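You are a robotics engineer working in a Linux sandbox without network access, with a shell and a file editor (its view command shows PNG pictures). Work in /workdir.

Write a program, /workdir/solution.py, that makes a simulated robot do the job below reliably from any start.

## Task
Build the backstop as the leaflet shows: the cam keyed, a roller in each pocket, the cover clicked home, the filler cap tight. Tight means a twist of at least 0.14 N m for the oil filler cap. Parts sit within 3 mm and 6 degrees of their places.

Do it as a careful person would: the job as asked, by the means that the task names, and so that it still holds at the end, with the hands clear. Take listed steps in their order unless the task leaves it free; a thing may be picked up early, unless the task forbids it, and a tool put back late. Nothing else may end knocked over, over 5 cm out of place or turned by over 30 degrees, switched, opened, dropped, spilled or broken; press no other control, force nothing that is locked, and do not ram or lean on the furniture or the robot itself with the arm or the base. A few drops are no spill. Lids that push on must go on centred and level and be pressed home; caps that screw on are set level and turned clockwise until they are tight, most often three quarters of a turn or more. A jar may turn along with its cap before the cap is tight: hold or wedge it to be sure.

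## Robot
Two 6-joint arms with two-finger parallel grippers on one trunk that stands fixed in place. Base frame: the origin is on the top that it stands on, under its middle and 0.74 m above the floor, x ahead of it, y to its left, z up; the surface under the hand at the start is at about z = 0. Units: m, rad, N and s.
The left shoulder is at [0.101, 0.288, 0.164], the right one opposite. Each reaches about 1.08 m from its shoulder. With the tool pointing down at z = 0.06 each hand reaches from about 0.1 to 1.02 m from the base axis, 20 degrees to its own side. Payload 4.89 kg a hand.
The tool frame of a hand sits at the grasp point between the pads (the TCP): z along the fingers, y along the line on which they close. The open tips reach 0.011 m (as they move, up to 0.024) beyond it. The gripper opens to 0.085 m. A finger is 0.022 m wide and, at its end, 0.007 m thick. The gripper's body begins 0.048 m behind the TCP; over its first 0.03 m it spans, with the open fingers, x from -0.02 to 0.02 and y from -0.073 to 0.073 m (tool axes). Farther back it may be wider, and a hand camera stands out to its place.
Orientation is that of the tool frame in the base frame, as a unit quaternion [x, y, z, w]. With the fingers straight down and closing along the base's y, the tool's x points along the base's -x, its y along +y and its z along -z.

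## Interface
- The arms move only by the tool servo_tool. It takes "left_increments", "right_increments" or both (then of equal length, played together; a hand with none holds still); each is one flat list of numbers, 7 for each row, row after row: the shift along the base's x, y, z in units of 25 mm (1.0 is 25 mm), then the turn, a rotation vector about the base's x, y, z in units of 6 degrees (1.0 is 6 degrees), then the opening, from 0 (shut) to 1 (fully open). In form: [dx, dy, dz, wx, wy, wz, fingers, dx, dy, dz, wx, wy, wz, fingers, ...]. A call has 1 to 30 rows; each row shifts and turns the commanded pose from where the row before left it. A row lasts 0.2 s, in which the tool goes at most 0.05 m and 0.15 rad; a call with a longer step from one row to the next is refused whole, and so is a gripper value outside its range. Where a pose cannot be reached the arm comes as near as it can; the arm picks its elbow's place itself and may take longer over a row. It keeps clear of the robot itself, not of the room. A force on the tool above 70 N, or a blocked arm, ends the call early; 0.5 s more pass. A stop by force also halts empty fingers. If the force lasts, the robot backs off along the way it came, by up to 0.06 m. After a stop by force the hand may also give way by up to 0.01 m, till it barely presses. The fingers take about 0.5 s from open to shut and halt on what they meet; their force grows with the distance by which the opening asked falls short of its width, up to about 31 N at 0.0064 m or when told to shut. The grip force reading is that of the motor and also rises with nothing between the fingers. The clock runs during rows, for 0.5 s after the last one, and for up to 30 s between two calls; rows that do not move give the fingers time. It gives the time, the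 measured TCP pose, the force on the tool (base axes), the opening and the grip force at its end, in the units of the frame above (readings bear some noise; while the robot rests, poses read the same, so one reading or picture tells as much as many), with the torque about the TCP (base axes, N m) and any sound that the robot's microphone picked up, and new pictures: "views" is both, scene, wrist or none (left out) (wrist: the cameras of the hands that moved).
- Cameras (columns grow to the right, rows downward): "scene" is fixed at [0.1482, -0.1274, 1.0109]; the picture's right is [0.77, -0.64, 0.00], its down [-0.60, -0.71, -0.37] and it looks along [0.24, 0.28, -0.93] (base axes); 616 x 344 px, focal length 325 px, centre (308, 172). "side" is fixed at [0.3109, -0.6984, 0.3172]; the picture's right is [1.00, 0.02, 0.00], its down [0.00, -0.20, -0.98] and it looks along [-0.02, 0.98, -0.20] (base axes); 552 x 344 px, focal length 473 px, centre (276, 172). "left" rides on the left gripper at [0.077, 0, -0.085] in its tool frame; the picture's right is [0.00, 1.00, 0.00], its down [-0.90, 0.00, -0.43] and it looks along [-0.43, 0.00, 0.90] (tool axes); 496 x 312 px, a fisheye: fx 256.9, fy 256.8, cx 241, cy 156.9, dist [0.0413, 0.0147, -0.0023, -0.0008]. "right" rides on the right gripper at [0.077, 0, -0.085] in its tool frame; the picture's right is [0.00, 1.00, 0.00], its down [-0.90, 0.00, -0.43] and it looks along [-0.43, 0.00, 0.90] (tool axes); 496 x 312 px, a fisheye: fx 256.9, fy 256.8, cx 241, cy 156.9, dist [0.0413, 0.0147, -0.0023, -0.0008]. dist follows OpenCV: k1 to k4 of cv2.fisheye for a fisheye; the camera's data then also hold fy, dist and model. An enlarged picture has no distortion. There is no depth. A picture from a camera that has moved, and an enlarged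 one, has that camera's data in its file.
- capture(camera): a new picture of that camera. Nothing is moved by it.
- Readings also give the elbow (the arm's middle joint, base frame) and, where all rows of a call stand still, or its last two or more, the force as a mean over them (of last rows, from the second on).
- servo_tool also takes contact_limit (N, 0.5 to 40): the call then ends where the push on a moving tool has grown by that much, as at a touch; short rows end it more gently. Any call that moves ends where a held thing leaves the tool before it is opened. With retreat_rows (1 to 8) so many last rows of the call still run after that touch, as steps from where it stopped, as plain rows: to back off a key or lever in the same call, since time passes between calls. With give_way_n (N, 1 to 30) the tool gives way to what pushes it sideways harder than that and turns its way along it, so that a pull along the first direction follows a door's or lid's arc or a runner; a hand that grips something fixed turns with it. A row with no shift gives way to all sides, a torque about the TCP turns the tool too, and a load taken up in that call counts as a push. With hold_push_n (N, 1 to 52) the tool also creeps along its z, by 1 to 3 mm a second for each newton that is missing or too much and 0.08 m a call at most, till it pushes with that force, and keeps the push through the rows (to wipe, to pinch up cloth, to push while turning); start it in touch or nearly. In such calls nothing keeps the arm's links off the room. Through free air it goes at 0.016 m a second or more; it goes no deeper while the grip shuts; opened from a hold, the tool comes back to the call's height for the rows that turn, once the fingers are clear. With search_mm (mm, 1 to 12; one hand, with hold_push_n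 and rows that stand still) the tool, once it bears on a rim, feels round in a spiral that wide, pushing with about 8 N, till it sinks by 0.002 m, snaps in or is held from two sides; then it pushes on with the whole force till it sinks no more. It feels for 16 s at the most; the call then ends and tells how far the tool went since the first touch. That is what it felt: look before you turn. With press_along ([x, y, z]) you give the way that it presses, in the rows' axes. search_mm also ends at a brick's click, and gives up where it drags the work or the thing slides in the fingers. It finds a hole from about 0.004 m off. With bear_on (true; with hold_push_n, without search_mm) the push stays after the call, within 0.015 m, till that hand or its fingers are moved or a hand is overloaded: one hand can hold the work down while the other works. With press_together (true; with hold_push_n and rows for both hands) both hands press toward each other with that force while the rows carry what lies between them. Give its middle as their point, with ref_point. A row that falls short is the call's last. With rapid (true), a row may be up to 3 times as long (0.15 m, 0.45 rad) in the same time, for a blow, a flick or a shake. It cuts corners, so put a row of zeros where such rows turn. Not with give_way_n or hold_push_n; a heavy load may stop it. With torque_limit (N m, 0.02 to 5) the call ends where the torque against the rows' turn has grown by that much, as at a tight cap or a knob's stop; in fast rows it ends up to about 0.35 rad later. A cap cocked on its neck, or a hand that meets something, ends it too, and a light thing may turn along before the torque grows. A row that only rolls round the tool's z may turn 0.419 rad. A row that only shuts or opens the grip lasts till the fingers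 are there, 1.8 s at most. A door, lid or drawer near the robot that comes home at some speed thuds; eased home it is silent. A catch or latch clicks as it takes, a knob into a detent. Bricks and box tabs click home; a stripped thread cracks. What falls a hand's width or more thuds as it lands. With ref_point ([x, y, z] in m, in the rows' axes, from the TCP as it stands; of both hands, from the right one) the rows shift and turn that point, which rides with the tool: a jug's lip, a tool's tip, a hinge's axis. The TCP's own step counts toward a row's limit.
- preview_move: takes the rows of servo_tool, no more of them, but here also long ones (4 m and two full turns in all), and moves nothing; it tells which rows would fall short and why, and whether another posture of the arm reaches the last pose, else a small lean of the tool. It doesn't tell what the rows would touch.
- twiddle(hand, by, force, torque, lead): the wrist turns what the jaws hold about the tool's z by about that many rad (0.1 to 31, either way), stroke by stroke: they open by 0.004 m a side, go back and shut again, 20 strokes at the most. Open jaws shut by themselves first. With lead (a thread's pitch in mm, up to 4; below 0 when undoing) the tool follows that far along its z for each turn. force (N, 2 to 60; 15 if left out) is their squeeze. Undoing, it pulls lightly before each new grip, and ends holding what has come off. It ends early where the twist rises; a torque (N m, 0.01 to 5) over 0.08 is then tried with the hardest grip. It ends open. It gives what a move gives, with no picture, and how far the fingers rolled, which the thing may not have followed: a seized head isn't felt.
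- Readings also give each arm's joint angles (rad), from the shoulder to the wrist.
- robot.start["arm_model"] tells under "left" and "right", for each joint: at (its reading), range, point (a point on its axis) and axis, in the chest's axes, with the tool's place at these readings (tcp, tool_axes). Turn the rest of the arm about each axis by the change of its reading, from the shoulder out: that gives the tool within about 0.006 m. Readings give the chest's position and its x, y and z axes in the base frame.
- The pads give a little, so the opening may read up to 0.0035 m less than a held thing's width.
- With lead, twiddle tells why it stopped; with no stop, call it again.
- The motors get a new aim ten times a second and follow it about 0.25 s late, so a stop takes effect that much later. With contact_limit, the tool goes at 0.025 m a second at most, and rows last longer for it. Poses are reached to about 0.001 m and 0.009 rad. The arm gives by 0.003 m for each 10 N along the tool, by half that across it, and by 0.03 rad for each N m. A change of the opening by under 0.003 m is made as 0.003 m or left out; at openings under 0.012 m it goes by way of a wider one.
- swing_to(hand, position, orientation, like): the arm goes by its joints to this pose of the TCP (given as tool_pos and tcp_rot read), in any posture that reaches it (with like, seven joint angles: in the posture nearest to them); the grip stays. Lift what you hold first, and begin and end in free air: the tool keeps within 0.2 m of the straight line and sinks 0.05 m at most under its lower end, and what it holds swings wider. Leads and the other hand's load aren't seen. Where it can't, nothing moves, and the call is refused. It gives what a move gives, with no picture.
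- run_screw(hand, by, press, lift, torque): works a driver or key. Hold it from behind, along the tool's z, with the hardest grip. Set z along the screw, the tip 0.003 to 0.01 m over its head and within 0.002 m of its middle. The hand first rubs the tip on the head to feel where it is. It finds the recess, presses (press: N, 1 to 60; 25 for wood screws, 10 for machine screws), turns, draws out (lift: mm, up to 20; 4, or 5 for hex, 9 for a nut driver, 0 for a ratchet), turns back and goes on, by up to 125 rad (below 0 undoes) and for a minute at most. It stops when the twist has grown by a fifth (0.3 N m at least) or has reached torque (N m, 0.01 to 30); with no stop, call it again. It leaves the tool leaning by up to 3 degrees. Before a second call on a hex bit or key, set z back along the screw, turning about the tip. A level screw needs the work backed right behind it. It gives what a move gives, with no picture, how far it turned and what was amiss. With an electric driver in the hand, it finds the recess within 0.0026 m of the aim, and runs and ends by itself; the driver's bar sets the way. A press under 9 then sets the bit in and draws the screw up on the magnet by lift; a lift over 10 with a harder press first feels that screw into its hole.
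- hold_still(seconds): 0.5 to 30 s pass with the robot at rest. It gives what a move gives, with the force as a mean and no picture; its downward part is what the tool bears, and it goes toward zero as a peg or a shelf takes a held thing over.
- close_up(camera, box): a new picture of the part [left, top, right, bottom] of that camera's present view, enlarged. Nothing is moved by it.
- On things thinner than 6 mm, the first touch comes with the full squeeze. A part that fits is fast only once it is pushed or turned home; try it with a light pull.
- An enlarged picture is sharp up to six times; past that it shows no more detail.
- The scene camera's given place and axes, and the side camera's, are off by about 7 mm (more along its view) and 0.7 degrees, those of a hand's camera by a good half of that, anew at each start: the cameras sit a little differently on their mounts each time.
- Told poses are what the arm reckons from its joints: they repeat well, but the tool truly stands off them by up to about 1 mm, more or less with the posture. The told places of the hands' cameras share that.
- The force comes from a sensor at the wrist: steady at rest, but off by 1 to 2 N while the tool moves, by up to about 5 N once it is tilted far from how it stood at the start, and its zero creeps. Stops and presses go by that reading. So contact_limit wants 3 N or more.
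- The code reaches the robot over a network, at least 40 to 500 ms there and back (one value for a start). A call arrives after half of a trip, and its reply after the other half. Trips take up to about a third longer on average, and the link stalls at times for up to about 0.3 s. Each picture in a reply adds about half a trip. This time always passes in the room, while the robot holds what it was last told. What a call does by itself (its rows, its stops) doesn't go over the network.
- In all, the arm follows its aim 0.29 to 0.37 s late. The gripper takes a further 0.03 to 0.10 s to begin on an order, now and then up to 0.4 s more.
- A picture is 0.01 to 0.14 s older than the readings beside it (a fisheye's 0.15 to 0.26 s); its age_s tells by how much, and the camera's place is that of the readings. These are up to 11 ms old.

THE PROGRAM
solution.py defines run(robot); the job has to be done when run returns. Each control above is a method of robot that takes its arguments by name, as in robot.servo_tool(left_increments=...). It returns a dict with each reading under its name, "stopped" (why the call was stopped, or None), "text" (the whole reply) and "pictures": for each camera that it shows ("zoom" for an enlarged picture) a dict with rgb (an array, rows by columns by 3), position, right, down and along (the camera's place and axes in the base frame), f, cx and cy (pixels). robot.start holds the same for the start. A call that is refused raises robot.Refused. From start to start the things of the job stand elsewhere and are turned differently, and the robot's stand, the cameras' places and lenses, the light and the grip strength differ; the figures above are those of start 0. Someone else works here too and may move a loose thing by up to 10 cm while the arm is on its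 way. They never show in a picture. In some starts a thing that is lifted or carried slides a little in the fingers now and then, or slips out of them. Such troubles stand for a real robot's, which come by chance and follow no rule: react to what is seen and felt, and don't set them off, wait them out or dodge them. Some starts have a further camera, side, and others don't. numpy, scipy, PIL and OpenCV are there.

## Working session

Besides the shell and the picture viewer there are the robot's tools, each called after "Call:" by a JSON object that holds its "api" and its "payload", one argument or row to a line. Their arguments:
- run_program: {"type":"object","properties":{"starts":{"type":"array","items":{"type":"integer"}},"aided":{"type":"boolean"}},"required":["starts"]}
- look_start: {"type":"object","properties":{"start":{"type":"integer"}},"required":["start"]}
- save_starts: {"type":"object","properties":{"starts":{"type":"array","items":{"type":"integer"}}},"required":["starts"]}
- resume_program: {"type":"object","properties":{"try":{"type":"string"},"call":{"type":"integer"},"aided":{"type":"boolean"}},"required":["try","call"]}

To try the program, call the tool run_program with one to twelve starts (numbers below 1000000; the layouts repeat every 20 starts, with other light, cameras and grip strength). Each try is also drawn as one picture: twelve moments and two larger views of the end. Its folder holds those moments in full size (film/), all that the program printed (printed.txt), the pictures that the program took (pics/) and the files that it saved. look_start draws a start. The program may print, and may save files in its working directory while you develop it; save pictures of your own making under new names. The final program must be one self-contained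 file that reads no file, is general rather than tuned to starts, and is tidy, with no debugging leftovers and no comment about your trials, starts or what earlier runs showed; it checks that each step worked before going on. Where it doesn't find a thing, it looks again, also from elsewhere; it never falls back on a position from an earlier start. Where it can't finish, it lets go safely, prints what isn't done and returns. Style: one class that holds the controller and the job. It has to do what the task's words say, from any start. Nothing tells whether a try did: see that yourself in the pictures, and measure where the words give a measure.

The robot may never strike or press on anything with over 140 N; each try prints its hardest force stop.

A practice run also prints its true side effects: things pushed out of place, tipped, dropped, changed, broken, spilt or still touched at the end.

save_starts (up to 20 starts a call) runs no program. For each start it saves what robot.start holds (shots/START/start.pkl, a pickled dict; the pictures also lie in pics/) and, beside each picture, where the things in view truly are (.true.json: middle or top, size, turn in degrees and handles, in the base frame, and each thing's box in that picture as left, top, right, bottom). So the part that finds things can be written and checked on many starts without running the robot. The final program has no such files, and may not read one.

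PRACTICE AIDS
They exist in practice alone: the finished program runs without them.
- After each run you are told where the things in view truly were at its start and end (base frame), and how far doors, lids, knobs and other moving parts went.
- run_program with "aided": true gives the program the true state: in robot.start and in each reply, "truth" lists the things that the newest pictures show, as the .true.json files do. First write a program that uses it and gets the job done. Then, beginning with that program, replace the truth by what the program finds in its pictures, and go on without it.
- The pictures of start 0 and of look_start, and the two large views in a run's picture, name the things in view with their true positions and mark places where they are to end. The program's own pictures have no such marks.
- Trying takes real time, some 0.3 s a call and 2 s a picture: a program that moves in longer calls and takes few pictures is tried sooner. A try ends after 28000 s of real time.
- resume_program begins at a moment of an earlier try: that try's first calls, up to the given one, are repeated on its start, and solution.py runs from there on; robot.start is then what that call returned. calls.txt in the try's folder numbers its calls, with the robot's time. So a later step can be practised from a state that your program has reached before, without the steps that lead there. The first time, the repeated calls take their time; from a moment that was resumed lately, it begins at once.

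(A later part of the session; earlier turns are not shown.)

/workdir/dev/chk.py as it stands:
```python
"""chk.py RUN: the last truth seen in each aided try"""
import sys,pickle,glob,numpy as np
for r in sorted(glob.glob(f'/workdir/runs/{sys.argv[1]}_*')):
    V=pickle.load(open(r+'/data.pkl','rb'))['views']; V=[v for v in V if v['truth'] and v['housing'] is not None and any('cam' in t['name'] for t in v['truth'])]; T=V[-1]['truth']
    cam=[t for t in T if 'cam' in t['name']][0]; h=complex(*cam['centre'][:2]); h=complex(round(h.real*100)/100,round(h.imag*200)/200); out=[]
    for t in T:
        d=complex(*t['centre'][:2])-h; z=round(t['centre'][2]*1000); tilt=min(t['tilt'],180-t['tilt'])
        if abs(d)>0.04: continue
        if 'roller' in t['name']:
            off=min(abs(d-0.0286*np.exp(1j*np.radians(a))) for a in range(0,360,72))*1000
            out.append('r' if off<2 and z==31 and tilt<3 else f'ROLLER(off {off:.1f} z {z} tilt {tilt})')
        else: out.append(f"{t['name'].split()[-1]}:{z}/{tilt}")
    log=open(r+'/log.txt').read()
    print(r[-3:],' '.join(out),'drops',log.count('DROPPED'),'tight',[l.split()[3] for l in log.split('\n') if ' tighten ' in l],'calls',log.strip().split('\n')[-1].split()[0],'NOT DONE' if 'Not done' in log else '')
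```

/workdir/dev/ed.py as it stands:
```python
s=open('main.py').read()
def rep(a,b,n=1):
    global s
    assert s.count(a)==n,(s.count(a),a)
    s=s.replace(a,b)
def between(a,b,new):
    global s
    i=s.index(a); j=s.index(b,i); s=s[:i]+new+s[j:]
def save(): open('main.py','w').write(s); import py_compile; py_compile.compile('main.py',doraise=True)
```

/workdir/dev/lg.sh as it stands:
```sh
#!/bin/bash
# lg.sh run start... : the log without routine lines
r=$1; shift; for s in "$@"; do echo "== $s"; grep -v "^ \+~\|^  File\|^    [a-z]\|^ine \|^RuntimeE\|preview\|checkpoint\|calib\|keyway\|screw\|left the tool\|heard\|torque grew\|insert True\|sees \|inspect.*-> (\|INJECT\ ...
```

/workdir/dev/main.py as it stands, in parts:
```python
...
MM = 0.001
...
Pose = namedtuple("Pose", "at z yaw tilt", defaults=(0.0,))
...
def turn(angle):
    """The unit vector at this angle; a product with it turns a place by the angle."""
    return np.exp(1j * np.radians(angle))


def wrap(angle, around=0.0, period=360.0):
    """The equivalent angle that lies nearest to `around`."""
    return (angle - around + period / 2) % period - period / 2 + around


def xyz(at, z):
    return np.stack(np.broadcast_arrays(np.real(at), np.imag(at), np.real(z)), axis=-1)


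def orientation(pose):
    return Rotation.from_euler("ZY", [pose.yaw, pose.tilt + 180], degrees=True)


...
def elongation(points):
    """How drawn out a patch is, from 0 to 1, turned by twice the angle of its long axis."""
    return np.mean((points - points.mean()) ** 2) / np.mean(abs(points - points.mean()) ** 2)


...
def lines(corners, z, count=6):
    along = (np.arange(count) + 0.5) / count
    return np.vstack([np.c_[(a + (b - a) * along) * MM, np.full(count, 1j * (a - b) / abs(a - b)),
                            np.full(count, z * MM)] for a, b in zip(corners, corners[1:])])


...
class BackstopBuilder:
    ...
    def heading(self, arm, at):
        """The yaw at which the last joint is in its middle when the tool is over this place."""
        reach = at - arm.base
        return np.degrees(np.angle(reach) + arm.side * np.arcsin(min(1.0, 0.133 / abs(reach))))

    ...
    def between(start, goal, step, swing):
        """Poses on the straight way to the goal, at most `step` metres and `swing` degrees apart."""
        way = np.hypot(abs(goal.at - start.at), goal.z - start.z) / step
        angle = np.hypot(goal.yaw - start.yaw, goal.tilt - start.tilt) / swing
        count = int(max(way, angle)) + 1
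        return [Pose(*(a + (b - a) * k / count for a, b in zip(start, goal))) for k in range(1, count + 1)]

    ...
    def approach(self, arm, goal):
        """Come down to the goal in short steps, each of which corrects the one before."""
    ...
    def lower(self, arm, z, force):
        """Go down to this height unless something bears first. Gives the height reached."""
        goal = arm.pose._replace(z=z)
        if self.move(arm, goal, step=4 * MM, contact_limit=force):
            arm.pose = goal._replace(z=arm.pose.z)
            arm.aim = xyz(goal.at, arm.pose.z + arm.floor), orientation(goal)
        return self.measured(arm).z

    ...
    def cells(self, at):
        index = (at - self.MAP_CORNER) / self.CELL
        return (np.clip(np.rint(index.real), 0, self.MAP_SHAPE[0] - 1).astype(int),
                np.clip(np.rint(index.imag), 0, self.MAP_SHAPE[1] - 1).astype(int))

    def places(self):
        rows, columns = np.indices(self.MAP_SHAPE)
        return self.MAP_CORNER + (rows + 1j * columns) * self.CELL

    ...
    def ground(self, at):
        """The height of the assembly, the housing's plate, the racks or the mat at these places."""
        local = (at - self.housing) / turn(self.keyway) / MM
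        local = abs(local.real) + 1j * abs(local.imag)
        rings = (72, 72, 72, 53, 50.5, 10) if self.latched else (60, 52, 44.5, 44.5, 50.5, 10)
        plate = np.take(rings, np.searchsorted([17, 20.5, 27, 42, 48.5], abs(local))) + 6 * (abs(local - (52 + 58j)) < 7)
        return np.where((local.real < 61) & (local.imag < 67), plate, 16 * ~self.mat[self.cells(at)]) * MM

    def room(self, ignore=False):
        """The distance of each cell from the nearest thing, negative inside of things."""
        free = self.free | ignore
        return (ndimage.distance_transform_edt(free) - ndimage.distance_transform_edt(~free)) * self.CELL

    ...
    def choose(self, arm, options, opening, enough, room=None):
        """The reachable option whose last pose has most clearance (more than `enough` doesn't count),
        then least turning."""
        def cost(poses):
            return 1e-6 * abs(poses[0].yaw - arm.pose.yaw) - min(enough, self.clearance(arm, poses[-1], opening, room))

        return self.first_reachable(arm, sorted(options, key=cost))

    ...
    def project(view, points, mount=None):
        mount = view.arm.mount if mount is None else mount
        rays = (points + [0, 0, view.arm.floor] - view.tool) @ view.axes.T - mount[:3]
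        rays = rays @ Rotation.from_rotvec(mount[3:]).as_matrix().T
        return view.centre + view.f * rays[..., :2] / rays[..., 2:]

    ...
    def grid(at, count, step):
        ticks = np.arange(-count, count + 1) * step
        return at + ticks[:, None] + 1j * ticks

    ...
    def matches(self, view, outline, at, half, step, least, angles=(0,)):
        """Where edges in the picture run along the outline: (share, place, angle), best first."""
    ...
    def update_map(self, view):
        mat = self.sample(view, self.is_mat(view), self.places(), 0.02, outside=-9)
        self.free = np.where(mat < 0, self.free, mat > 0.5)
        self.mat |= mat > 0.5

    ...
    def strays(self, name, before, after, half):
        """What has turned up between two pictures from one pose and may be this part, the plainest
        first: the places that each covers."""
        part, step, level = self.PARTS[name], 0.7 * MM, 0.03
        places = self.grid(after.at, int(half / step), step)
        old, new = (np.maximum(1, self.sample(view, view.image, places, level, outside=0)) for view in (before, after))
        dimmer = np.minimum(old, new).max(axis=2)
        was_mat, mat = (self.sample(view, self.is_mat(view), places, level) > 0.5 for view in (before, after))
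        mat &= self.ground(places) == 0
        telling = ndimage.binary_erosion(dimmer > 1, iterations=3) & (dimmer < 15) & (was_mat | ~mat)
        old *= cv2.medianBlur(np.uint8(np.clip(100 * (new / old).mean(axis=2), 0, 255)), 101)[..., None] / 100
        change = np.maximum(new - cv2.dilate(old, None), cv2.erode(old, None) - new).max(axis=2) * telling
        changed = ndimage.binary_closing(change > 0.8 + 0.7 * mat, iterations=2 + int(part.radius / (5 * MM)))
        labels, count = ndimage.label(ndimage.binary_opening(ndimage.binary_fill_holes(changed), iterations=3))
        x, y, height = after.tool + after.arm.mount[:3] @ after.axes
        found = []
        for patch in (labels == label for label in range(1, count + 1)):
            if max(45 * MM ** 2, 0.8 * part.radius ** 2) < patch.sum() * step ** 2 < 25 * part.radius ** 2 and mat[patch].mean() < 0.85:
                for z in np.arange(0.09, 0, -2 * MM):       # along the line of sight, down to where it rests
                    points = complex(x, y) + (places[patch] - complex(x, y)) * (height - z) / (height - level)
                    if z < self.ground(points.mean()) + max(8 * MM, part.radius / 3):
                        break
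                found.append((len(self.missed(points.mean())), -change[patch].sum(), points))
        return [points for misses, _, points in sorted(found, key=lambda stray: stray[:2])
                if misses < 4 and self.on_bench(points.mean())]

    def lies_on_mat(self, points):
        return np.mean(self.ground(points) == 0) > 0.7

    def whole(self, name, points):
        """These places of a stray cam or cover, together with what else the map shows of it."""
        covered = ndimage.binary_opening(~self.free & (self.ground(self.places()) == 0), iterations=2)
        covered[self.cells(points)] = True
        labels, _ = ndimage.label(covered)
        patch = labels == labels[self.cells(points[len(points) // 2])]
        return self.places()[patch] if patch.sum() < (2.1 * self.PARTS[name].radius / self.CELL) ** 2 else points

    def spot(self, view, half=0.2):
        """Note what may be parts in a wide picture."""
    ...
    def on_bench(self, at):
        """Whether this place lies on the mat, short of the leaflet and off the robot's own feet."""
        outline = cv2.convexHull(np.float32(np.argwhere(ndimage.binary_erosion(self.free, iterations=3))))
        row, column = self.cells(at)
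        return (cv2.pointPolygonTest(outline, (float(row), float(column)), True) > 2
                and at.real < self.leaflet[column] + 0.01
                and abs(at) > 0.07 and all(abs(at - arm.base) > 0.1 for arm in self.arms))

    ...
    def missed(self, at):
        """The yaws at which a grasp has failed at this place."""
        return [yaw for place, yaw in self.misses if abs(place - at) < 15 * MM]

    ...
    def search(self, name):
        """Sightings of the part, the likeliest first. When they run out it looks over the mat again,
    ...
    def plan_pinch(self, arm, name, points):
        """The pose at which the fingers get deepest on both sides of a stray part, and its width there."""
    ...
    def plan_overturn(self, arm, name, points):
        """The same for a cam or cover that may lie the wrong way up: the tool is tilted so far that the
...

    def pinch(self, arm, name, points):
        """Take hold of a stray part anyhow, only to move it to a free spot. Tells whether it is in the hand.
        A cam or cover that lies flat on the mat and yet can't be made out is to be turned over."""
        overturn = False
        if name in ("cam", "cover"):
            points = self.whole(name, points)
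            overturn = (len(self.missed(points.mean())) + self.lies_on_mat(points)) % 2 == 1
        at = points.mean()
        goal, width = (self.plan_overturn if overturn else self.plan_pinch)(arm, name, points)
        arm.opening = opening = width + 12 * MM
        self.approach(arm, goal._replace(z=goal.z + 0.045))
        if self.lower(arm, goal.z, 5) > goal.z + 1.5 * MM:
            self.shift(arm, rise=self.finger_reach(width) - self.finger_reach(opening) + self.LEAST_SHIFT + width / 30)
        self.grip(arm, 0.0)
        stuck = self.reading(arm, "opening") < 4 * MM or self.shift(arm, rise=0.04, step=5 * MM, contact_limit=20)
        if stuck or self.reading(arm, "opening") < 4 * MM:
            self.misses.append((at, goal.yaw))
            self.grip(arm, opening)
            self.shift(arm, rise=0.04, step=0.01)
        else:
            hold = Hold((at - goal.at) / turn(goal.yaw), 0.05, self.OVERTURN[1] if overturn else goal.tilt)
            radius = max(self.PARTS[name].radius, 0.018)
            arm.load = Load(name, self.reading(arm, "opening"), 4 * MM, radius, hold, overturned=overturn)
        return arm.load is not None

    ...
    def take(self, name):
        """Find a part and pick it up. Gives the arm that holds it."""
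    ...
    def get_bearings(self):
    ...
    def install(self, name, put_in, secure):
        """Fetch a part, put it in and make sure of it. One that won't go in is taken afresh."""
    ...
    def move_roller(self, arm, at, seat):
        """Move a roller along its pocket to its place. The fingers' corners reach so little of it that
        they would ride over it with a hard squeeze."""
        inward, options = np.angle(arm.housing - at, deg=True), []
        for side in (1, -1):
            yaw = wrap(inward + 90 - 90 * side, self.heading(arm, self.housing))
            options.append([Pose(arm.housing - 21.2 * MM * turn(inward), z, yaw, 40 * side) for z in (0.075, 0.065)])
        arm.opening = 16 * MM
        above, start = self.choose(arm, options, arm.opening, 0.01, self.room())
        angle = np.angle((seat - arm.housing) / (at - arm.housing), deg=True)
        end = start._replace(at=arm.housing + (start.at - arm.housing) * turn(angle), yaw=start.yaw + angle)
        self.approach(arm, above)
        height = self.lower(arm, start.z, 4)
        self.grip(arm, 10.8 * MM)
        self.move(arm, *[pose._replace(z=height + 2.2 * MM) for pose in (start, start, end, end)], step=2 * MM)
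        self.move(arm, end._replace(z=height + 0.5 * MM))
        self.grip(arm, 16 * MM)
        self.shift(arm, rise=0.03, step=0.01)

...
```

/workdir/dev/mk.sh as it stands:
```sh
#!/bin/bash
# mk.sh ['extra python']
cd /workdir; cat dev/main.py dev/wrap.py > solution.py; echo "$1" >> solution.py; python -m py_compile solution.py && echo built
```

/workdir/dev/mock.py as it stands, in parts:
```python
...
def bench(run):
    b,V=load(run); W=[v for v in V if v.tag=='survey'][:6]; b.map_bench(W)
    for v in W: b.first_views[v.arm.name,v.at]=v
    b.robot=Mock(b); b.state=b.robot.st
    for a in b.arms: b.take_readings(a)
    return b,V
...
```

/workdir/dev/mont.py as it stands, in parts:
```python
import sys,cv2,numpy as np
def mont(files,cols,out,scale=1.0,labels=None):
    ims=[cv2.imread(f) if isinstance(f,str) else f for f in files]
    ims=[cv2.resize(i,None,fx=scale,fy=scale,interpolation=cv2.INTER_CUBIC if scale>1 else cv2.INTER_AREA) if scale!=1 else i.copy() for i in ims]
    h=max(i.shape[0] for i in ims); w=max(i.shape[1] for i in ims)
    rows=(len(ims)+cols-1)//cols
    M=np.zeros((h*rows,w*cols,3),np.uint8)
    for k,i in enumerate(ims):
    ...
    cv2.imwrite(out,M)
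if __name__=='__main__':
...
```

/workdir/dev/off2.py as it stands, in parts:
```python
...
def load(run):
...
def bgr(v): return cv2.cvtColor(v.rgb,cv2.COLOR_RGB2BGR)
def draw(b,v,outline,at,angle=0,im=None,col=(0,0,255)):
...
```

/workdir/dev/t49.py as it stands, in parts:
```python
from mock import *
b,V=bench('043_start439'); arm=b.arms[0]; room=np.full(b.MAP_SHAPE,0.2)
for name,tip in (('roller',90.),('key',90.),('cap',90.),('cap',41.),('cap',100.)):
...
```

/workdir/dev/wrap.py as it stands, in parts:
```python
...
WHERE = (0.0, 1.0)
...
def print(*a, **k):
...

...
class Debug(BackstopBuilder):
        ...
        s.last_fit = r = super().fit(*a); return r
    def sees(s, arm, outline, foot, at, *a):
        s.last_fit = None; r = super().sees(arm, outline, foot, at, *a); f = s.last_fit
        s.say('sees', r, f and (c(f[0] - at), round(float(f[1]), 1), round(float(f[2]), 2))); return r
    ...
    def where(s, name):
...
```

```bash
cd /workdir/dev; sed -i 's/def sees(s, arm, outline, foot, at, \*a):/def sees(s, arm, outline, foot, at, *a, **k):/; s/r = super().sees(arm, outline, foot, at, \*a);/r = super().sees(arm, outline, foot, at, *a, **k);/; s/s.say(.sees., r, f/s.say("sees", r is not None, f/' wrap.py
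cat > e61.py <<'E'
exec(open('ed.py').read())
between("    def ground(self, at):","    def room(self",'''    def ground(self, at):
        """The height of the assembly, the housing's plate, the racks or the mat at these places."""
        local = (at - self.housing) / turn(self.keyway) / MM
        rings = (72, 72, 72, 53, 53, 50.5, 10) if self.latched else (60, 52, 36, 36, 44.5, 50.5, 10)
        height = np.take(rings, np.searchsorted([17, 20.3, 27, 35.5, 41.7, 48.5], abs(local)))
        for pocket in set(self.POCKETS) - set(self.pockets):
            height = np.maximum(height, 44 * (abs(local - self.ROLLER_SEAT / MM * turn(pocket)) < 7))
        local = abs(local.real) + 1j * abs(local.imag)
        height = height + 6 * (abs(local - (52 + 58j)) < 7)
        return np.where((local.real < 61) & (local.imag < 67), height, 16 * ~self.mat[self.cells(at)]) * MM

''')
save()
E
python e61.py; cat > t50.py <<'E'
from mock import *
import main
b,V=bench('043_start447'); O=[v for v in V if v.tag=='overview']; print([v.n for v in O])
before=[v for v in O if v.n<712][-1]; ims=[]
for after in [v for v in O if 727<v.n<790]:
    pts=b.strays('roller',before,after,0.1)[0]; arm=after.arm
    T=[t for t in after.raw['truth'] if 'roller' in t['name'] and abs(complex(*t['centre'][:2])-b.housing)<0.04][0]
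    t=time.time(); pose,w=b.plan_pinch(arm,'roller',pts); f=orientation(pose).apply([(x*MM,0,24*MM) for x in (-11,11)]); low=f[f[:,2].argmin()]
    rel=np.angle(pts.mean()-b.housing,deg=True)
    print(after.n,np.round((pts.mean()-b.housing)*1000,1),np.round((complex(*T['centre'][:2])-b.housing)*1000,1),'yaw',round(wrap(pose.yaw-rel)),'tilt',pose.tilt,'w',round(w*1000,1),'corner',round(abs(pose.at+complex(*low[:2])-b.housing)*1000,1),round((pose.z+low[2])*1000,1),round(time.time()-t,1))
    im=bgr(after)
    for p in b.project(after,xyz(pts[::7],0.044)): cv2.circle(im,tuple(np.rint(p).astype(int)),1,(0,0,255),-1)
    h=im.shape[0]; ims.append(cv2.resize(np.hstack([bgr(after)[h//4:-h//4,h//4:-h//4],im[h//4:-h//4,h//4:-h//4]]),(600,300)))
mont(ims[:2],2,'a.png')
E
python t50.py
```

```text
[87, 110, 290, 327, 697, 735, 755, 773, 791, 806, 868, 894, 953, 981]
735 (24.9+11.3j) (22.9+10.4j) yaw 3 tilt 0 w 26.4 corner 38.3 53.0 0.0
755 (27.4+2.7j) (24.9+0.4j) yaw 6 tilt 0 w 28.0 corner 16.7 53.0 0.0
773 (27.4+2.7j) (24.9+0.4j) yaw 6 tilt 0 w 28.0 corner 38.5 53.0 0.0
```

View /workdir/dev/a.png

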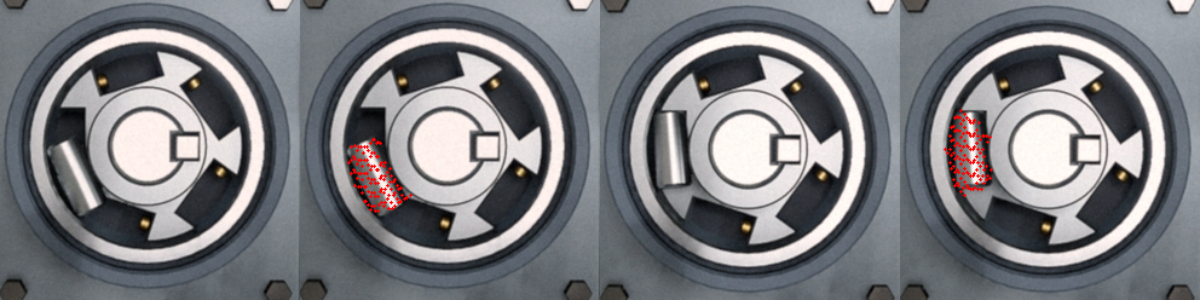

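```bash
cd /workdir/dev; cat > e62.py <<'E'
exec(open('ed.py').read())
between("    def pinch(self, arm, name, points):","        arm.opening = opening = width + 12 * MM",'''    def plan_corners(self, arm, at, radius, z):
        """The pose at which the fingers' corners reach down to this radius and height between the cam's
        hub and the rim, one on each side of this place."""
        inward = np.angle(arm.housing - at, deg=True)
        poses = [Pose(arm.housing - (radius - 7 * MM) * turn(inward), z + 25.5 * MM,
                      wrap(inward + 90 - 90 * side, self.heading(arm, self.housing)), 40 * side) for side in (1, -1)]
        options = [[pose._replace(z=pose.z + 0.045), pose] for pose in poses]
        return self.choose(arm, options, 0.03, 0.01, self.room())[1]

    def pinch(self, arm, name, points):
        """Take hold of a stray part anyhow, only to move it to a free spot. Tells whether it is in the hand.
        A cam or cover that lies flat on the mat and yet can't be made out is to be turned over; a roller
        that lies beside the cam's hub is taken by its ends."""
        flat = name in ("cam", "cover")
        points = self.whole(name, points) if flat else points
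        at, misses = points.mean(), len(self.missed(points.mean()))
        outward = at - self.housing
        overturn = flat and (misses + self.lies_on_mat(points)) % 2 == 1
        if overturn:
            goal, width = self.plan_overturn(arm, name, points)
        elif name == "roller" and misses != 1 and abs(outward) < 33 * MM and (elongation(points) / outward ** 2).real < -400:
            goal, width = self.plan_corners(arm, at, 23.9 * MM, 42 * MM), 22 * MM
        else:
            goal, width = self.plan_pinch(arm, name, points)
''')
rep("abs(outward) < 33 * MM and (elongation(points) / outward ** 2).real < -400:","abs(outward) < 33 * MM and crosswise > 0.35:")
rep('''        outward = at - self.housing
''','''        outward = at - self.housing
        crosswise = -(elongation(points) * outward.conjugate() / outward).real
''')
between("        inward, options = np.angle(arm.housing - at, deg=True), []","        angle = np.angle((seat - arm.housing)",'''        start = self.plan_corners(arm, at, 28.2 * MM, 39.5 * MM)
''')
rep('''        self.approach(arm, above)
        height = self.lower(arm, start.z, 4)''','''        arm.opening = 16 * MM
        self.approach(arm, start._replace(z=start.z + 0.01))
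        height = self.lower(arm, start.z, 4)''')
save()
E
python e62.py; sed -i 's/t=time.time(); pose,w=b.plan_pinch.*; f=orient/t=time.time(); o=pts.mean()-b.housing; print("cross",-(elongation(pts)*o.conjugate()\/o).real); pose,w=b.plan_corners(arm,pts.mean(),.0239,.042),0; f=orient/' t50.py; python t50.py; python mock.py | tail -2
cat > x11.py <<'E'
INJECT = dict(roller=1.0); WHERE = (0.004, 0.03)
def SCRIPT(b):
    b.get_bearings(); b.install('cam', b.put_cam, b.secure_cam); b.install('key', b.put_key, b.secure_key)
    def brief(name):
        for at, points in BackstopBuilder.search(b, name):
            if b.robot.n > b.limit: return
            yield at, points
    b.search = brief
    for i in range(5):
        b.limit = b.robot.n + 170
        try: b.install('roller', b.put_roller, b.secure_roller)
        except RuntimeError as e: print('RESULT', e); break
E
./mk.sh "$(cat x11.py)"
```

```text
[87, 110, 290, 327, 697, 735, 755, 773, 791, 806, 868, 894, 953, 981]
cross 0.540400044462776
735 (24.9+11.3j) (22.9+10.4j) yaw 0 tilt -40 w 0 corner 23.9 42.0 0.0
cross 0.60733825001085
755 (27.4+2.7j) (24.9+0.4j) yaw 0 tilt -40 w 0 corner 23.9 42.0 0.0
cross 0.570780131313048
773 (27.4+2.7j) (24.9+0.4j) yaw 0 tilt -40 w 0 corner 23.9 42.0 0.0
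roller False (0.38-0.292j) 0.1
roller False (0.38-0.292j) 0.1
built
```

Call:
{"api": "run_program", "payload": {
  "starts": [457,460,469,466],
  "aided": true
}}

```text
start 457: the program ran to its end; ended at 874 s after 517 calls; force stops 0; side effects: none; picture: runs/049_start457/film.png
truly, at the start (base frame, m): star cam middle [0.179, 0.183, 0.017], turned 11.0 degrees; black shaft key middle [0.43, 0.215, 0.022], turned -90.0 degrees; clutch roller middle [0.158, -0.182, 0.013], turned 45.0 degrees; clutch roller middle [0.26, 0.045, 0.013], turned 54.0 degrees; clutch roller middle [0.486, -0.073, 0.013], turned -79.0 degrees; clutch roller middle [0.517, 0.04, 0.013], turned -124.0 degrees; clutch roller middle [0.271, 0.002, 0.013], turned -24.0 degrees; backstop cover middle [0.324, 0.39, 0.014], turned -47.0 degrees; oil filler cap middle [0.511, 0.164, 0.012], turned 126.0 degrees; backstop leaflet middle [0.655, 0.125, 0.133], turned -92.0 degrees; wire brush middle [0.66, 0.495, 0.02], turned -110.0 degrees; masking tape middle [0.64, -0.305, 0.013], turned -90.0 degrees
truly, at the end (base frame, m):

start 460: the program ran to its end; ended at 953 s after 689 calls; force stops 0; side effects: none; picture: runs/049_start460/film.png
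truly, at the start (base frame, m): star cam middle [0.223, 0.116, 0.017], turned -158.0 degrees; black shaft key middle [0.43, 0.215, 0.022], turned -90.0 degrees; clutch roller middle [0.317, 0.142, 0.013], turned -21.0 degrees; clutch roller middle [0.364, -0.114, 0.013], turned -168.0 degrees; clutch roller middle [0.454, -0.109, 0.013], turned 81.0 degrees; clutch roller middle [0.238, -0.015, 0.013], turned -175.0 degrees; clutch roller middle [0.27, -0.01, 0.013], turned 18.0 degrees; backstop cover middle [0.346, 0.44, 0.014], turned -85.0 degrees; oil filler cap middle [0.32, 0.204, 0.012], turned 171.0 degrees; backstop leaflet middle [0.622, 0.038, 0.133], turned -80.0 degrees; wire brush middle [0.66, 0.495, 0.02], turned -110.0 degrees; masking tape middle [0.64, -0.305, 0.013], turned -90.0 degrees
truly, at the end (base frame, m): star cam middle [0.389, 0.095, 0.035], turned -90.0 degrees; black shaft key middle [0.377, 0.095, 0.042], turned -90.0 degrees; clutch roller middle [0.367, 0.113, 0.031], turned -43.0 degrees; clutch roller middle [0.399, 0.122, 0.031], turned -163.0 degrees; clutch roller middle [0.419, 0.094, 0.031], turned 81.0 degrees; clutch roller middle [0.399, 0.068, 0.031], turned 8.0 degrees; clutch roller middle [0.367, 0.079, 0.031], turned -43.0 degrees; backstop cover middle [0.346, 0.44, 0.014], turned -85.0 degrees; oil filler cap middle [0.32, 0.204, 0.012], turned 171.0 degrees; backstop leaflet middle [0.622, 0.038, 0.133], turned -80.0 degrees

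start 469: the program ran to its end; ended at 1062 s after 779 calls; force stops 0; side effects: none; picture: runs/049_start469/film.png
truly, at the start (base frame, m): star cam middle [0.492, 0.034, 0.017], turned 84.0 degrees; black shaft key middle [0.43, 0.215, 0.022], turned -90.0 degrees; clutch roller middle [0.464, 0.093, 0.013], turned 23.0 degrees; clutch roller middle [0.236, 0.123, 0.013], turned 57.0 degrees; clutch roller middle [0.425, -0.13, 0.013], turned 31.0 degrees; clutch roller middle [0.377, -0.092, 0.013], turned 54.0 degrees; clutch roller middle [0.291, 0.001, 0.013], turned 7.0 degrees; backstop cover middle [0.451, 0.462, 0.014], turned 22.0 degrees; oil filler cap middle [0.471, 0.167, 0.012], turned 18.0 degrees; backstop leaflet middle [0.65, 0.082, 0.133], turned -89.0 degrees; wire brush middle [0.66, 0.495, 0.02], turned -110.0 degrees; masking tape middle [0.64, -0.305, 0.013], turned -90.0 degrees
truly, at the end (base frame, m): star cam middle [0.389, 0.095, 0.035], turned -89.0 degrees; black shaft key middle [0.377, 0.095, 0.042], turned -90.0 degrees; clutch roller middle [0.419, 0.097, 0.032], turned 38.0 degrees; clutch roller middle [0.335, 0.108, 0.016], turned -2.0 degrees; clutch roller middle [0.413, 0.081, 0.042], turned 149.0 degrees; clutch roller middle [0.398, 0.068, 0.031], turned 137.0 degrees; clutch roller middle [0.367, 0.078, 0.031], turned 53.0 degrees; backstop cover middle [0.451, 0.462, 0.014], turned 22.0 degrees; oil filler cap middle [0.471, 0.167, 0.012], turned 18.0 degrees; backstop leaflet middle [0.65, 0.082, 0.133], turned -89.0 degrees; wire brush middle [0.66, 0.495, 0.02], turned -110.0 degrees

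start 466: the program ran to its end; ended at 1105 s after 800 calls; force stops 0; side effects: none; picture: runs/049_start466/film.png
truly, at the start (base frame, m): star cam middle [0.352, 0.269, 0.017], turned -56.0 degrees; black shaft key middle [0.43, 0.215, 0.022], turned -90.0 degrees; clutch roller middle [0.386, 0.192, 0.013], turned 123.0 degrees; clutch roller middle [0.359, -0.298, 0.013], turned -15.0 degrees; clutch roller middle [0.51, 0.137, 0.013], turned -158.0 degrees; clutch roller middle [0.24, -0.199, 0.013], turned -53.0 degrees; clutch roller middle [0.487, 0.077, 0.013], turned 141.0 degrees; backstop cover middle [0.474, 0.356, 0.014], turned 161.0 degrees; oil filler cap middle [0.209, 0.172, 0.012], turned 13.0 degrees; backstop leaflet middle [0.641, 0.063, 0.133], turned -89.0 degrees; wire brush middle [0.66, 0.495, 0.02], turned -110.0 degrees; masking tape middle [0.64, -0.305, 0.013], turned -90.0 degrees
truly, at the end (base frame, m): star cam middle [0.389, 0.095, 0.035], turned -90.0 degrees; black shaft key middle [0.377, 0.095, 0.042], turned -90.0 degrees; clutch roller middle [0.367, 0.078, 0.031], turned 25.0 degrees; clutch roller middle [0.399, 0.122, 0.031], turned -169.0 degrees; clutch roller middle [0.398, 0.068, 0.031], turned 139.0 degrees; clutch roller middle [0.366, 0.112, 0.031], turned -56.0 degrees; clutch roller middle [0.368, 0.208, 0.006], turned 79.0 degrees; backstop cover middle [0.474, 0.356, 0.014], turned 161.0 degrees; oil filler cap middle [0.209, 0.172, 0.012], turned 13.0 degrees; wire brush middle [0.66, 0.495, 0.02], turned -110.0 degrees
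```

```bash
cd /workdir/dev; python chk.py 049; W=1100 ./lg.sh 049 457 460 469 466 | sed 's/|[0-9]* no([-0-9,]*)//g' | grep -v "install cam\|install key"
```

```text
457 cam:35/0 key:42/1 r r drops 4 tight [] calls [517] 
460 cam:35/0 key:42/0 r r r r r drops 5 tight [] calls [689] 
466 cam:35/0 key:42/1 r r r r drops 5 tight [] calls [800] 
469 cam:35/0 key:42/1 ROLLER(off 2.0 z 32 tilt 27) ROLLER(off 15.1 z 42 tilt 90) r r drops 4 tight [] calls [779] 
== 457
install roller|164 got t35|168 DROP|=(-101,-28) r 105 z 0.006 tilt 90|215 got t35
install roller|254 got t35|258 DROP|=(-87,-47) r 99 z 0.006 tilt 90|322 got t35
install roller|361 got t35|365 DROP|=(-97,-100) r 140 z 0.006 tilt 90|=(-119,-33) r 124 z 0.006 tilt 90|=(-95,-43) r 105 z 0.006 tilt 90|468 got t-30|472 DROP|=(-183,26) r 185 z 0.006 tilt 90|509 got t-40|517 down(236,-52)t50|RESULT no roller was found within reach|517 end|

== 460
install roller|168 got t35|172 DROP
install roller|199 got t35|203 DROP|=(-60,-41) r 73 z 0.016 tilt 91|241 pinch roller True at (-59,-39) n 774 tilt 0 z 35 open 0.0116|247 down(164,20)t0|281 got t-30|314 down(140,-76)t60|330 got t35
install roller|367 got t35|372 DROP|=(-3,-26) r 26 z 0.054 tilt 37|=(-22,-16) r 28 z 0.031 tilt 180|405 pinch roller True at (-3,-25) n 661 tilt 35 z 71 open 0.012|412 down(404,-172)t35|442 got t-40|448 down(404,-244)t50|463 got t35
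install roller|500 got t35|505 DROP|=(32,-30) r 44 z 0.064 tilt 0|=(9,-27) r 29 z 0.031 tilt 180|531 pinch roller True at (33,-30) n 550 tilt 0 z 70 open 0.0116|537 down(476,-172)t0|562 got t35
install roller|600 got t35|604 DROP|=(8,-34) r 35 z 0.054 tilt 69|623 pinch roller True at (8,-34) n 929 tilt 0 z 75 open 0.012|629 down(476,284)t0|651 got t-30|657 down(428,332)t60|672 got t35|689 end|

== 469
install roller|166 got t35|170 DROP|=(73,-2) r 74 z 0.013 tilt 0|=(-55,3) r 55 z 0.016 tilt 90|241 got t35
install roller|276 got t35|280 DROP|=(-55,13) r 57 z 0.016 tilt 90|=(-259,-56) r 265 z 0.006 tilt 90|319 pinch roller False at (-54,22) n 138 tilt 0 z 48 open 0.0227|=(-54,12) r 56 z 0.016 tilt 90|338 pinch roller False at (-53,22) n 141 tilt 0 z 48 open 0.0227|354 pinch roller False at (-54,22) n 156 tilt 0 z 49 open 0.0227|=(-54,12) r 56 z 0.016 tilt 90|370 pinch roller False at (-54,22) n 129 tilt 0 z 48 open 0.0241|=(-55,12) r 57 z 0.016 tilt 90|414 got t35
install roller|452 got t35|456 DROP|=(97,-152) r 181 z 0.006 tilt 90|557 got t-40|563 down(164,-28)t50|580 got t35
install roller|614 pinch roller True at (98,-151) n 4 tilt 0 z 25 open 0.0119|614 got t0|620 down(476,-148)t0|635 got t50|642 down(500,-220)t-40|655 got t35|659 DROP|=(17,-23) r 29 z 0.047 tilt 115|=(-23,-17) r 29 z 0.031 tilt 180|687 pinch roller False at (19,-23) n 876 tilt 0 z 76 open 0.0381|=(28,1) r 29 z 0.032 tilt 26|=(22,-15) r 28 z 0.042 tilt 90|706 pinch roller False at (25,-8) n 1112 tilt -40 z 74 open 0.0339|=(27,1) r 28 z 0.032 tilt 27|=(22,-14) r 27 z 0.042 tilt 90|724 pinch roller False at (25,-7) n 1170 tilt 0 z 85 open 0.0301|743 pinch roller False at (25,-8) n 1177 tilt -40 z 75 open 0.0339|=(22,-14) r 27 z 0.042 tilt 90|762 pinch roller False at (25,-7) n 1148 tilt -40 z 75 open 0.0339|=(28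,1) r 29 z 0.032 tilt 27|RESULT no roller was found within reach|779 end|

== 466
install roller|160 got t35|164 DROP|=(20,56) r 60 z 0.023 tilt 180|207 pinch roller True at (20,58) n 294 tilt 0 z 35 open 0.0122|213 down(236,20)t0|253 got t35
install roller|285 got t35|290 DROP|=(-22,-16) r 28 z 0.031 tilt 180|=(53,18) r 56 z 0.023 tilt 0|328 pinch roller True at (56,20) n 302 tilt 0 z 35 open 0.0122|334 down(476,-148)t0|370 got t35
install roller|407 got t35|411 DROP|=(80,108) r 135 z 0.006 tilt 90|465 got t35
install roller|497 got t35|502 DROP|=(14,-21) r 26 z 0.054 tilt 46|530 pinch roller True at (15,-22) n 727 tilt 35 z 71 open 0.0118|541 down(284,188)t35|570 got t-30|576 down(188,92)t60|588 got t35
install roller|688 pinch roller False at (80,108) n 4 tilt 0 z 40 open 0.027|691 pick roller False tilt 0 open 0.027|707 pinch roller False at (80,108) n 4 tilt 0 z 41 open 0.0327|710 pick roller False tilt 0 open 0.0327|723 got t-30|729 down(356,212)t60|744 got t35|747 DROP|=(-21,113) r 115 z 0.006 tilt 90|RESULT no roller was found within reach|800 end|
```

```bash
cd /workdir/runs; python - <<'E'
import glob,re,collections
out=collections.defaultdict(list)
for f in sorted(glob.glob('0[34]*_start*/log.txt')):
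    L=open(f).read().split('\n')
    for i,l in enumerate(L):
        if 'DROPPED' in l and not any('INJECT' in x for x in L[max(0,i-4):i]):
            name=[x.split()[-1] for x in L[:i] if ' install ' in x][-1:] or ['?']
            T=[x for x in L[i+1:i+4] if x.startswith('      truth')]
            z=l.split()[-1]
            out[name[0]].append('/'.join(re.search(r' r (\d+)',t).group(1)+'z'+str(round(float(re.search(r' z ([-\d.]+)',t).group(1))*1000)) for t in T[:2]) or '-')
for k,v in out.items(): print(k,len(v),' '.join(v))
E
```

```text
roller 30 - - - 65z23 146z6 157z6 74z16 74z16/339z6 287z6 100z6/89z6 94z6/98z6 94z6/98z6 26z42/25z41 129z6 282z6/129z6 282z6/349z6 371z6 119z6 96z6 96z6/358z6 358z6 117z6/29z31 289z6 289z6/208z6 195z6/304z6 98z6/304z6 130z6 162z6 140z6/185z6 28z31/115z6
cap 2 305z15 311z12
cover 5 152z14 - - 194z14 119z14
cam 4 227z17 179z17 68z16 1z35
key 2 279z6 145z6
```

```bash
cd /workdir/dev; cat > t51.py <<'E'
from off2 import *
data=[]
for run in sorted(glob.glob('/workdir/runs/04[2349]_*')+glob.glob('/workdir/runs/03[4-9]_*')):
    try: b,V=load(run)
    except Exception: continue
    seen=set()
    for v in V:
        if v.tag not in('overview','roller','key') or not v.raw['truth']: continue
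        for t in v.raw['truth']:
            at=complex(*t['centre'][:2]); name='roller' if 'roller' in t['name'] else 'key' if 'key' in t['name'] else None
            if name and 55<t['tilt']<125 and abs(at-v.at)<(0.085 if v.tag=='overview' else 0.025):
                k=(name,round(at.real*200),round(at.imag*200),v.tag)
                if k in seen: continue
                seen.add(k); data.append((b,v,name,at,t))
def box(name):
    l,w=(13,6) if name=='roller' else (18,4)
    return lines([l+w*1j,-l+w*1j],0,12),lines([-l-w*1j,l-w*1j],0,12),lines([-l+w*1j,-l-w*1j],0,6),lines([l-w*1j,l+w*1j],0,6)
ims=[]
for b,v,name,at,t in data:
    if t['centre'][2]<0.008 and v.tag!='overview' and name=='roller' and len(ims)%1==0 and np.random.rand()<0.8: continue
    o=np.vstack(box(name))+[0,0,t['centre'][2]]
    m=b.matches(v,o,at,0.02,0.4*MM,0.3,range(0,180,4))
    g=[x for x in m if abs(x[1]-at)<0.003]; bad=[x for x in m if abs(x[1]-at)>=0.003]
    print(name,v.tag[:4],'r',round(abs(at-b.housing)*1000),'z',round(t['centre'][2]*1000),'tilt',t['tilt'],'good',g and (round(float(g[0][0]),2),round(abs(g[0][1]-at)*1000,1)),'bad',bad and (round(float(bad[0][0]),2),round(abs(bad[0][1]-at)*1000,1)))
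    if t['centre'][2]>0.008 and m:
        im=draw(b,v,o,m[0][1],m[0][2]); u=b.project(v,xyz(at,t['centre'][2])).astype(int); s=int(v.f*0.035/0.24); im=cv2.copyMakeBorder(im,s,s,s,s,0)[u[1]:u[1]+2*s,u[0]:u[0]+2*s]; ims.append(cv2.resize(im,(200,200)))
mont(ims,7,'a.png')
E
python t51.py | awk '{printf "%s | ", $0} NR%2==0{print ""}'
```

```text
roller roll r 74 z 16 tilt 91 good (0.61, np.float64(1.4)) bad (0.52, np.float64(20.3)) | roller roll r 339 z 6 tilt 90 good (0.75, np.float64(1.6)) bad [] | 
key key r 97 z 4 tilt 90 good (0.88, np.float64(0.9)) bad (0.58, np.float64(10.5)) | key key r 153 z 4 tilt 90 good (0.84, np.float64(0.9)) bad [] | 
roller roll r 89 z 6 tilt 90 good (0.77, np.float64(0.9)) bad (0.61, np.float64(9.6)) | roller over r 56 z 16 tilt 90 good (0.54, np.float64(0.6)) bad (0.4, np.float64(20.6)) | 
roller roll r 145 z 6 tilt 90 good (0.75, np.float64(2.9)) bad [] | roller over r 60 z 16 tilt 90 good (0.64, np.float64(0.4)) bad (0.47, np.float64(20.3)) | 
roller over r 67 z 16 tilt 91 good [] bad (0.74, np.float64(3.8)) | key key r 94 z 4 tilt 90 good (0.86, np.float64(0.4)) bad (0.32, np.float64(24.8)) | 
key key r 162 z 4 tilt 90 good (0.83, np.float64(0.9)) bad [] | roller over r 63 z 16 tilt 90 good (0.61, np.float64(1.4)) bad (0.54, np.float64(13.3)) | 
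roller over r 60 z 16 tilt 90 good (0.5, np.float64(2.3)) bad (0.46, np.float64(16.6)) | key key r 130 z 4 tilt 90 good (0.87, np.float64(0.6)) bad [] | 
roller roll r 164 z 6 tilt 90 good (0.65, np.float64(2.0)) bad [] | roller roll r 133 z 17 tilt 89 good (0.67, np.float64(1.8)) bad (0.53, np.float64(21.8)) | 
roller roll r 146 z 17 tilt 93 good [] bad (0.64, np.float64(3.1)) | roller over r 66 z 16 tilt 90 good (0.57, np.float64(0.6)) bad (0.43, np.float64(19.0)) | 
roller over r 62 z 16 tilt 90 good (0.52, np.float64(0.0)) bad (0.5, np.float64(18.4)) | roller over r 67 z 16 tilt 90 good (0.65, np.float64(2.2)) bad (0.51, np.float64(20.6)) | 
roller roll r 134 z 6 tilt 90 good (0.58, np.float64(2.0)) bad [] | roller over r 30 z 55 tilt 68 good (0.4, np.float64(0.4)) bad (0.39, np.float64(21.3)) | 
key key r 87 z 9 tilt 71 good (0.73, np.float64(0.9)) bad (0.48, np.float64(21.0)) | key key r 158 z 4 tilt 90 good (0.82, np.float64(0.9)) bad [] | 
key key r 103 z 4 tilt 90 good (0.83, np.float64(1.4)) bad (0.52, np.float64(11.8)) | key key r 214 z 4 tilt 90 good (0.85, np.float64(1.3)) bad [] | 
roller over r 25 z 42 tilt 90 good [] bad (0.7, np.float64(3.9)) | roller over r 25 z 41 tilt 83 good (0.7, np.float64(1.6)) bad (0.44, np.float64(6.9)) | 
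roller over r 76 z 6 tilt 90 good (0.67, np.float64(2.6)) bad (0.5, np.float64(15.4)) | roller roll r 132 z 6 tilt 90 good (0.62, np.float64(0.4)) bad [] | 
roller roll r 283 z 6 tilt 90 good (0.71, np.float64(0.9)) bad [] | roller roll r 361 z 6 tilt 90 good (0.7, np.float64(2.2)) bad [] | 
roller roll r 304 z 6 tilt 90 good (0.74, np.float64(1.4)) bad [] | roller roll r 104 z 6 tilt 90 good (0.7, np.float64(0.9)) bad (0.45, np.float64(22.9)) | 
roller over r 73 z 16 tilt 91 good (0.6, np.float64(2.0)) bad (0.51, np.float64(22.8)) | roller over r 35 z 54 tilt 69 good (0.54, np.float64(1.1)) bad (0.44, np.float64(19.6)) | 
roller over r 55 z 16 tilt 90 good (0.62, np.float64(2.0)) bad (0.46, np.float64(7.9)) | roller over r 57 z 16 tilt 90 good (0.64, np.float64(0.9)) bad (0.45, np.float64(18.8)) | 
roller roll r 181 z 6 tilt 90 good (0.76, np.float64(1.8)) bad (0.32, np.float64(15.8)) | roller over r 29 z 47 tilt 115 good (0.56, np.float64(2.2)) bad (0.45, np.float64(20.2)) | 
roller over r 27 z 42 tilt 90 good (0.75, np.float64(1.6)) bad (0.45, np.float64(9.8)) | 
```

View /workdir/dev/a.png

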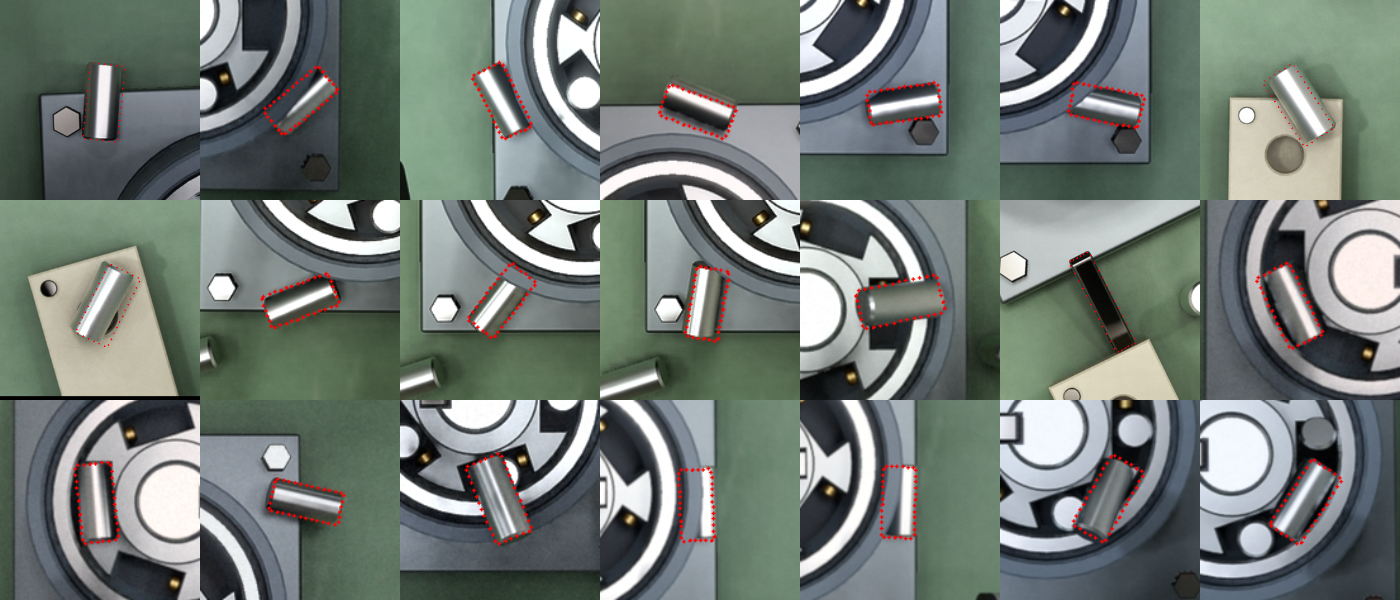

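```bash
cd /workdir/dev; cat > e63.py <<'E'
exec(open('ed.py').read())
rep('''        return [points for misses, _, points in sorted(found, key=lambda stray: stray[:2])
                if misses < 4 and self.on_bench(points.mean())]
''','''        return [points if misses % 2 else self.lying(after, name, points)
                for misses, _, points in sorted(found, key=lambda stray: stray[:2])
                if misses < 4 and self.on_bench(points.mean())]

    def lying(self, view, name, points):
        """All the places that a lying roller or key covers, where its outline shows round these ones."""
        if name in ("roller", "key"):
            part = self.PARTS[name]
            corner = (part.middle + 0.5j * part.width) / MM
            outline = lines([corner, -corner.conjugate(), -corner, corner.conjugate(), corner], part.width / MM / 2, 10)
            outline[:, 2] += np.median(self.ground(points))
            for _, at, angle in self.matches(view, outline, points.mean(), 0.014, 0.4 * MM, 0.45, range(0, 180, 4)):
                local = (points - at) / turn(angle) / MM
                if np.mean((abs(local.real) < corner.real + 3) & (abs(local.imag) < corner.imag + 3)) > 0.65:
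                    along = np.linspace(-MM, MM, 9)
                    return at + np.add.outer(corner.real * along, 1j * corner.imag * along).ravel() * turn(angle)
        return points
''')
save()
E
python e63.py; cat > t52.py <<'E'
from mock import *
ims=[]
for run in ('043_start438','049_start469','049_start460','049_start466','043_start447','043_start439'):
    b,V=bench(run); O=[v for v in V if v.tag=='overview']
    L=open('/workdir/runs/'+run+'/log.txt').read().split('\n'); inst=[int(l[1:l.index(']')]) for l in L if ' install ' in l]
    seen=set()
    for after in O:
        i=max(n for n in inst if n<=after.n); before=[v for v in O if v.n>=i][0]
        if before is after: continue
        b.update_map(after)
        for pts in [p for p in b.strays('roller',before,after,0.1) if not b.lies_on_mat(p)][:1]:
            k=np.round(pts.mean()*200)
            if k in seen: continue
            seen.add(k); arm=after.arm
            T=min((t for t in after.raw['truth'] if 'roller' in t['name']),key=lambda t:abs(complex(*t['centre'][:2])-pts.mean()))
            pose,w=b.plan_pinch(arm,'roller',pts); f=orientation(pose).apply([(x*MM,0,24*MM) for x in (-11,11)]); low=f[f[:,2].argmin()]
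            print(run[-3:],after.n,len(pts),np.round((pts.mean()-b.housing)*1000),'err',round(abs(pts.mean()-complex(*T['centre'][:2]))*1000,1),'z',T['centre'][2],T['tilt'],'tilt',pose.tilt,'w',round(w*1000),'tip',round((pose.z+low[2])*1000,1))
    g=b.ground(b.grid(b.housing,130,0.001)); ims.append(cv2.applyColorMap(np.uint8(np.clip(g*8000,0,255)),cv2.COLORMAP_JET))
mont(ims[:5],5,'a.png')
E
python t52.py
```

```text
438 331 81 (-23-61j) err 0.9 z 0.016 90 tilt 35 w 23 tip 11.5
438 349 81 (-31-55j) err 0.7 z 0.016 90 tilt 0 w 13 tip 17.0
438 364 81 (-27-55j) err 2.5 z 0.016 90 tilt 0 w 12 tip 17.0
438 398 81 (-37-55j) err 1.9 z 0.016 90 tilt 0 w 28 tip 11.0
469 307 81 (-55+14j) err 1.0 z 0.016 90 tilt 0 w 27 tip 11.0
469 676 81 (20-23j) err 2.7 z 0.047 115 tilt 0 w 28 tip 51.5
469 694 81 (24-16j) err 1.6 z 0.042 90 tilt 0 w 26 tip 51.5
460 232 81 (-61-38j) err 3.2 z 0.016 91 tilt 0 w 12 tip 11.0
460 395 81 (-4-27j) err 0.9 z 0.054 37 tilt 35 w 13 tip 45.1
460 523 550 (34-31j) err 1.4 z 0.064 0 tilt 0 w 19 tip 45.5
460 616 81 (10-33j) err 2.0 z 0.054 69 tilt 0 w 13 tip 51.5
466 197 294 (20+59j) err 2.6 z 0.023 180 tilt 0 w 12 tip 11.0
466 318 302 (56+21j) err 3.9 z 0.023 0 tilt 0 w 16 tip 11.0
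466 520 81 (9-28j) err 1.1 z 0.031 0 tilt 0 w 27 tip 51.5
447 735 81 (26+12j) err 3.8 z 0.042 90 tilt 0 w 26 tip 51.5
447 755 81 (26+1j) err 1.4 z 0.041 83 tilt 0 w 28 tip 53.0
439 236 1081 (30-1j) err 2.3 z 0.055 68 tilt 0 w 22 tip 51.5
```

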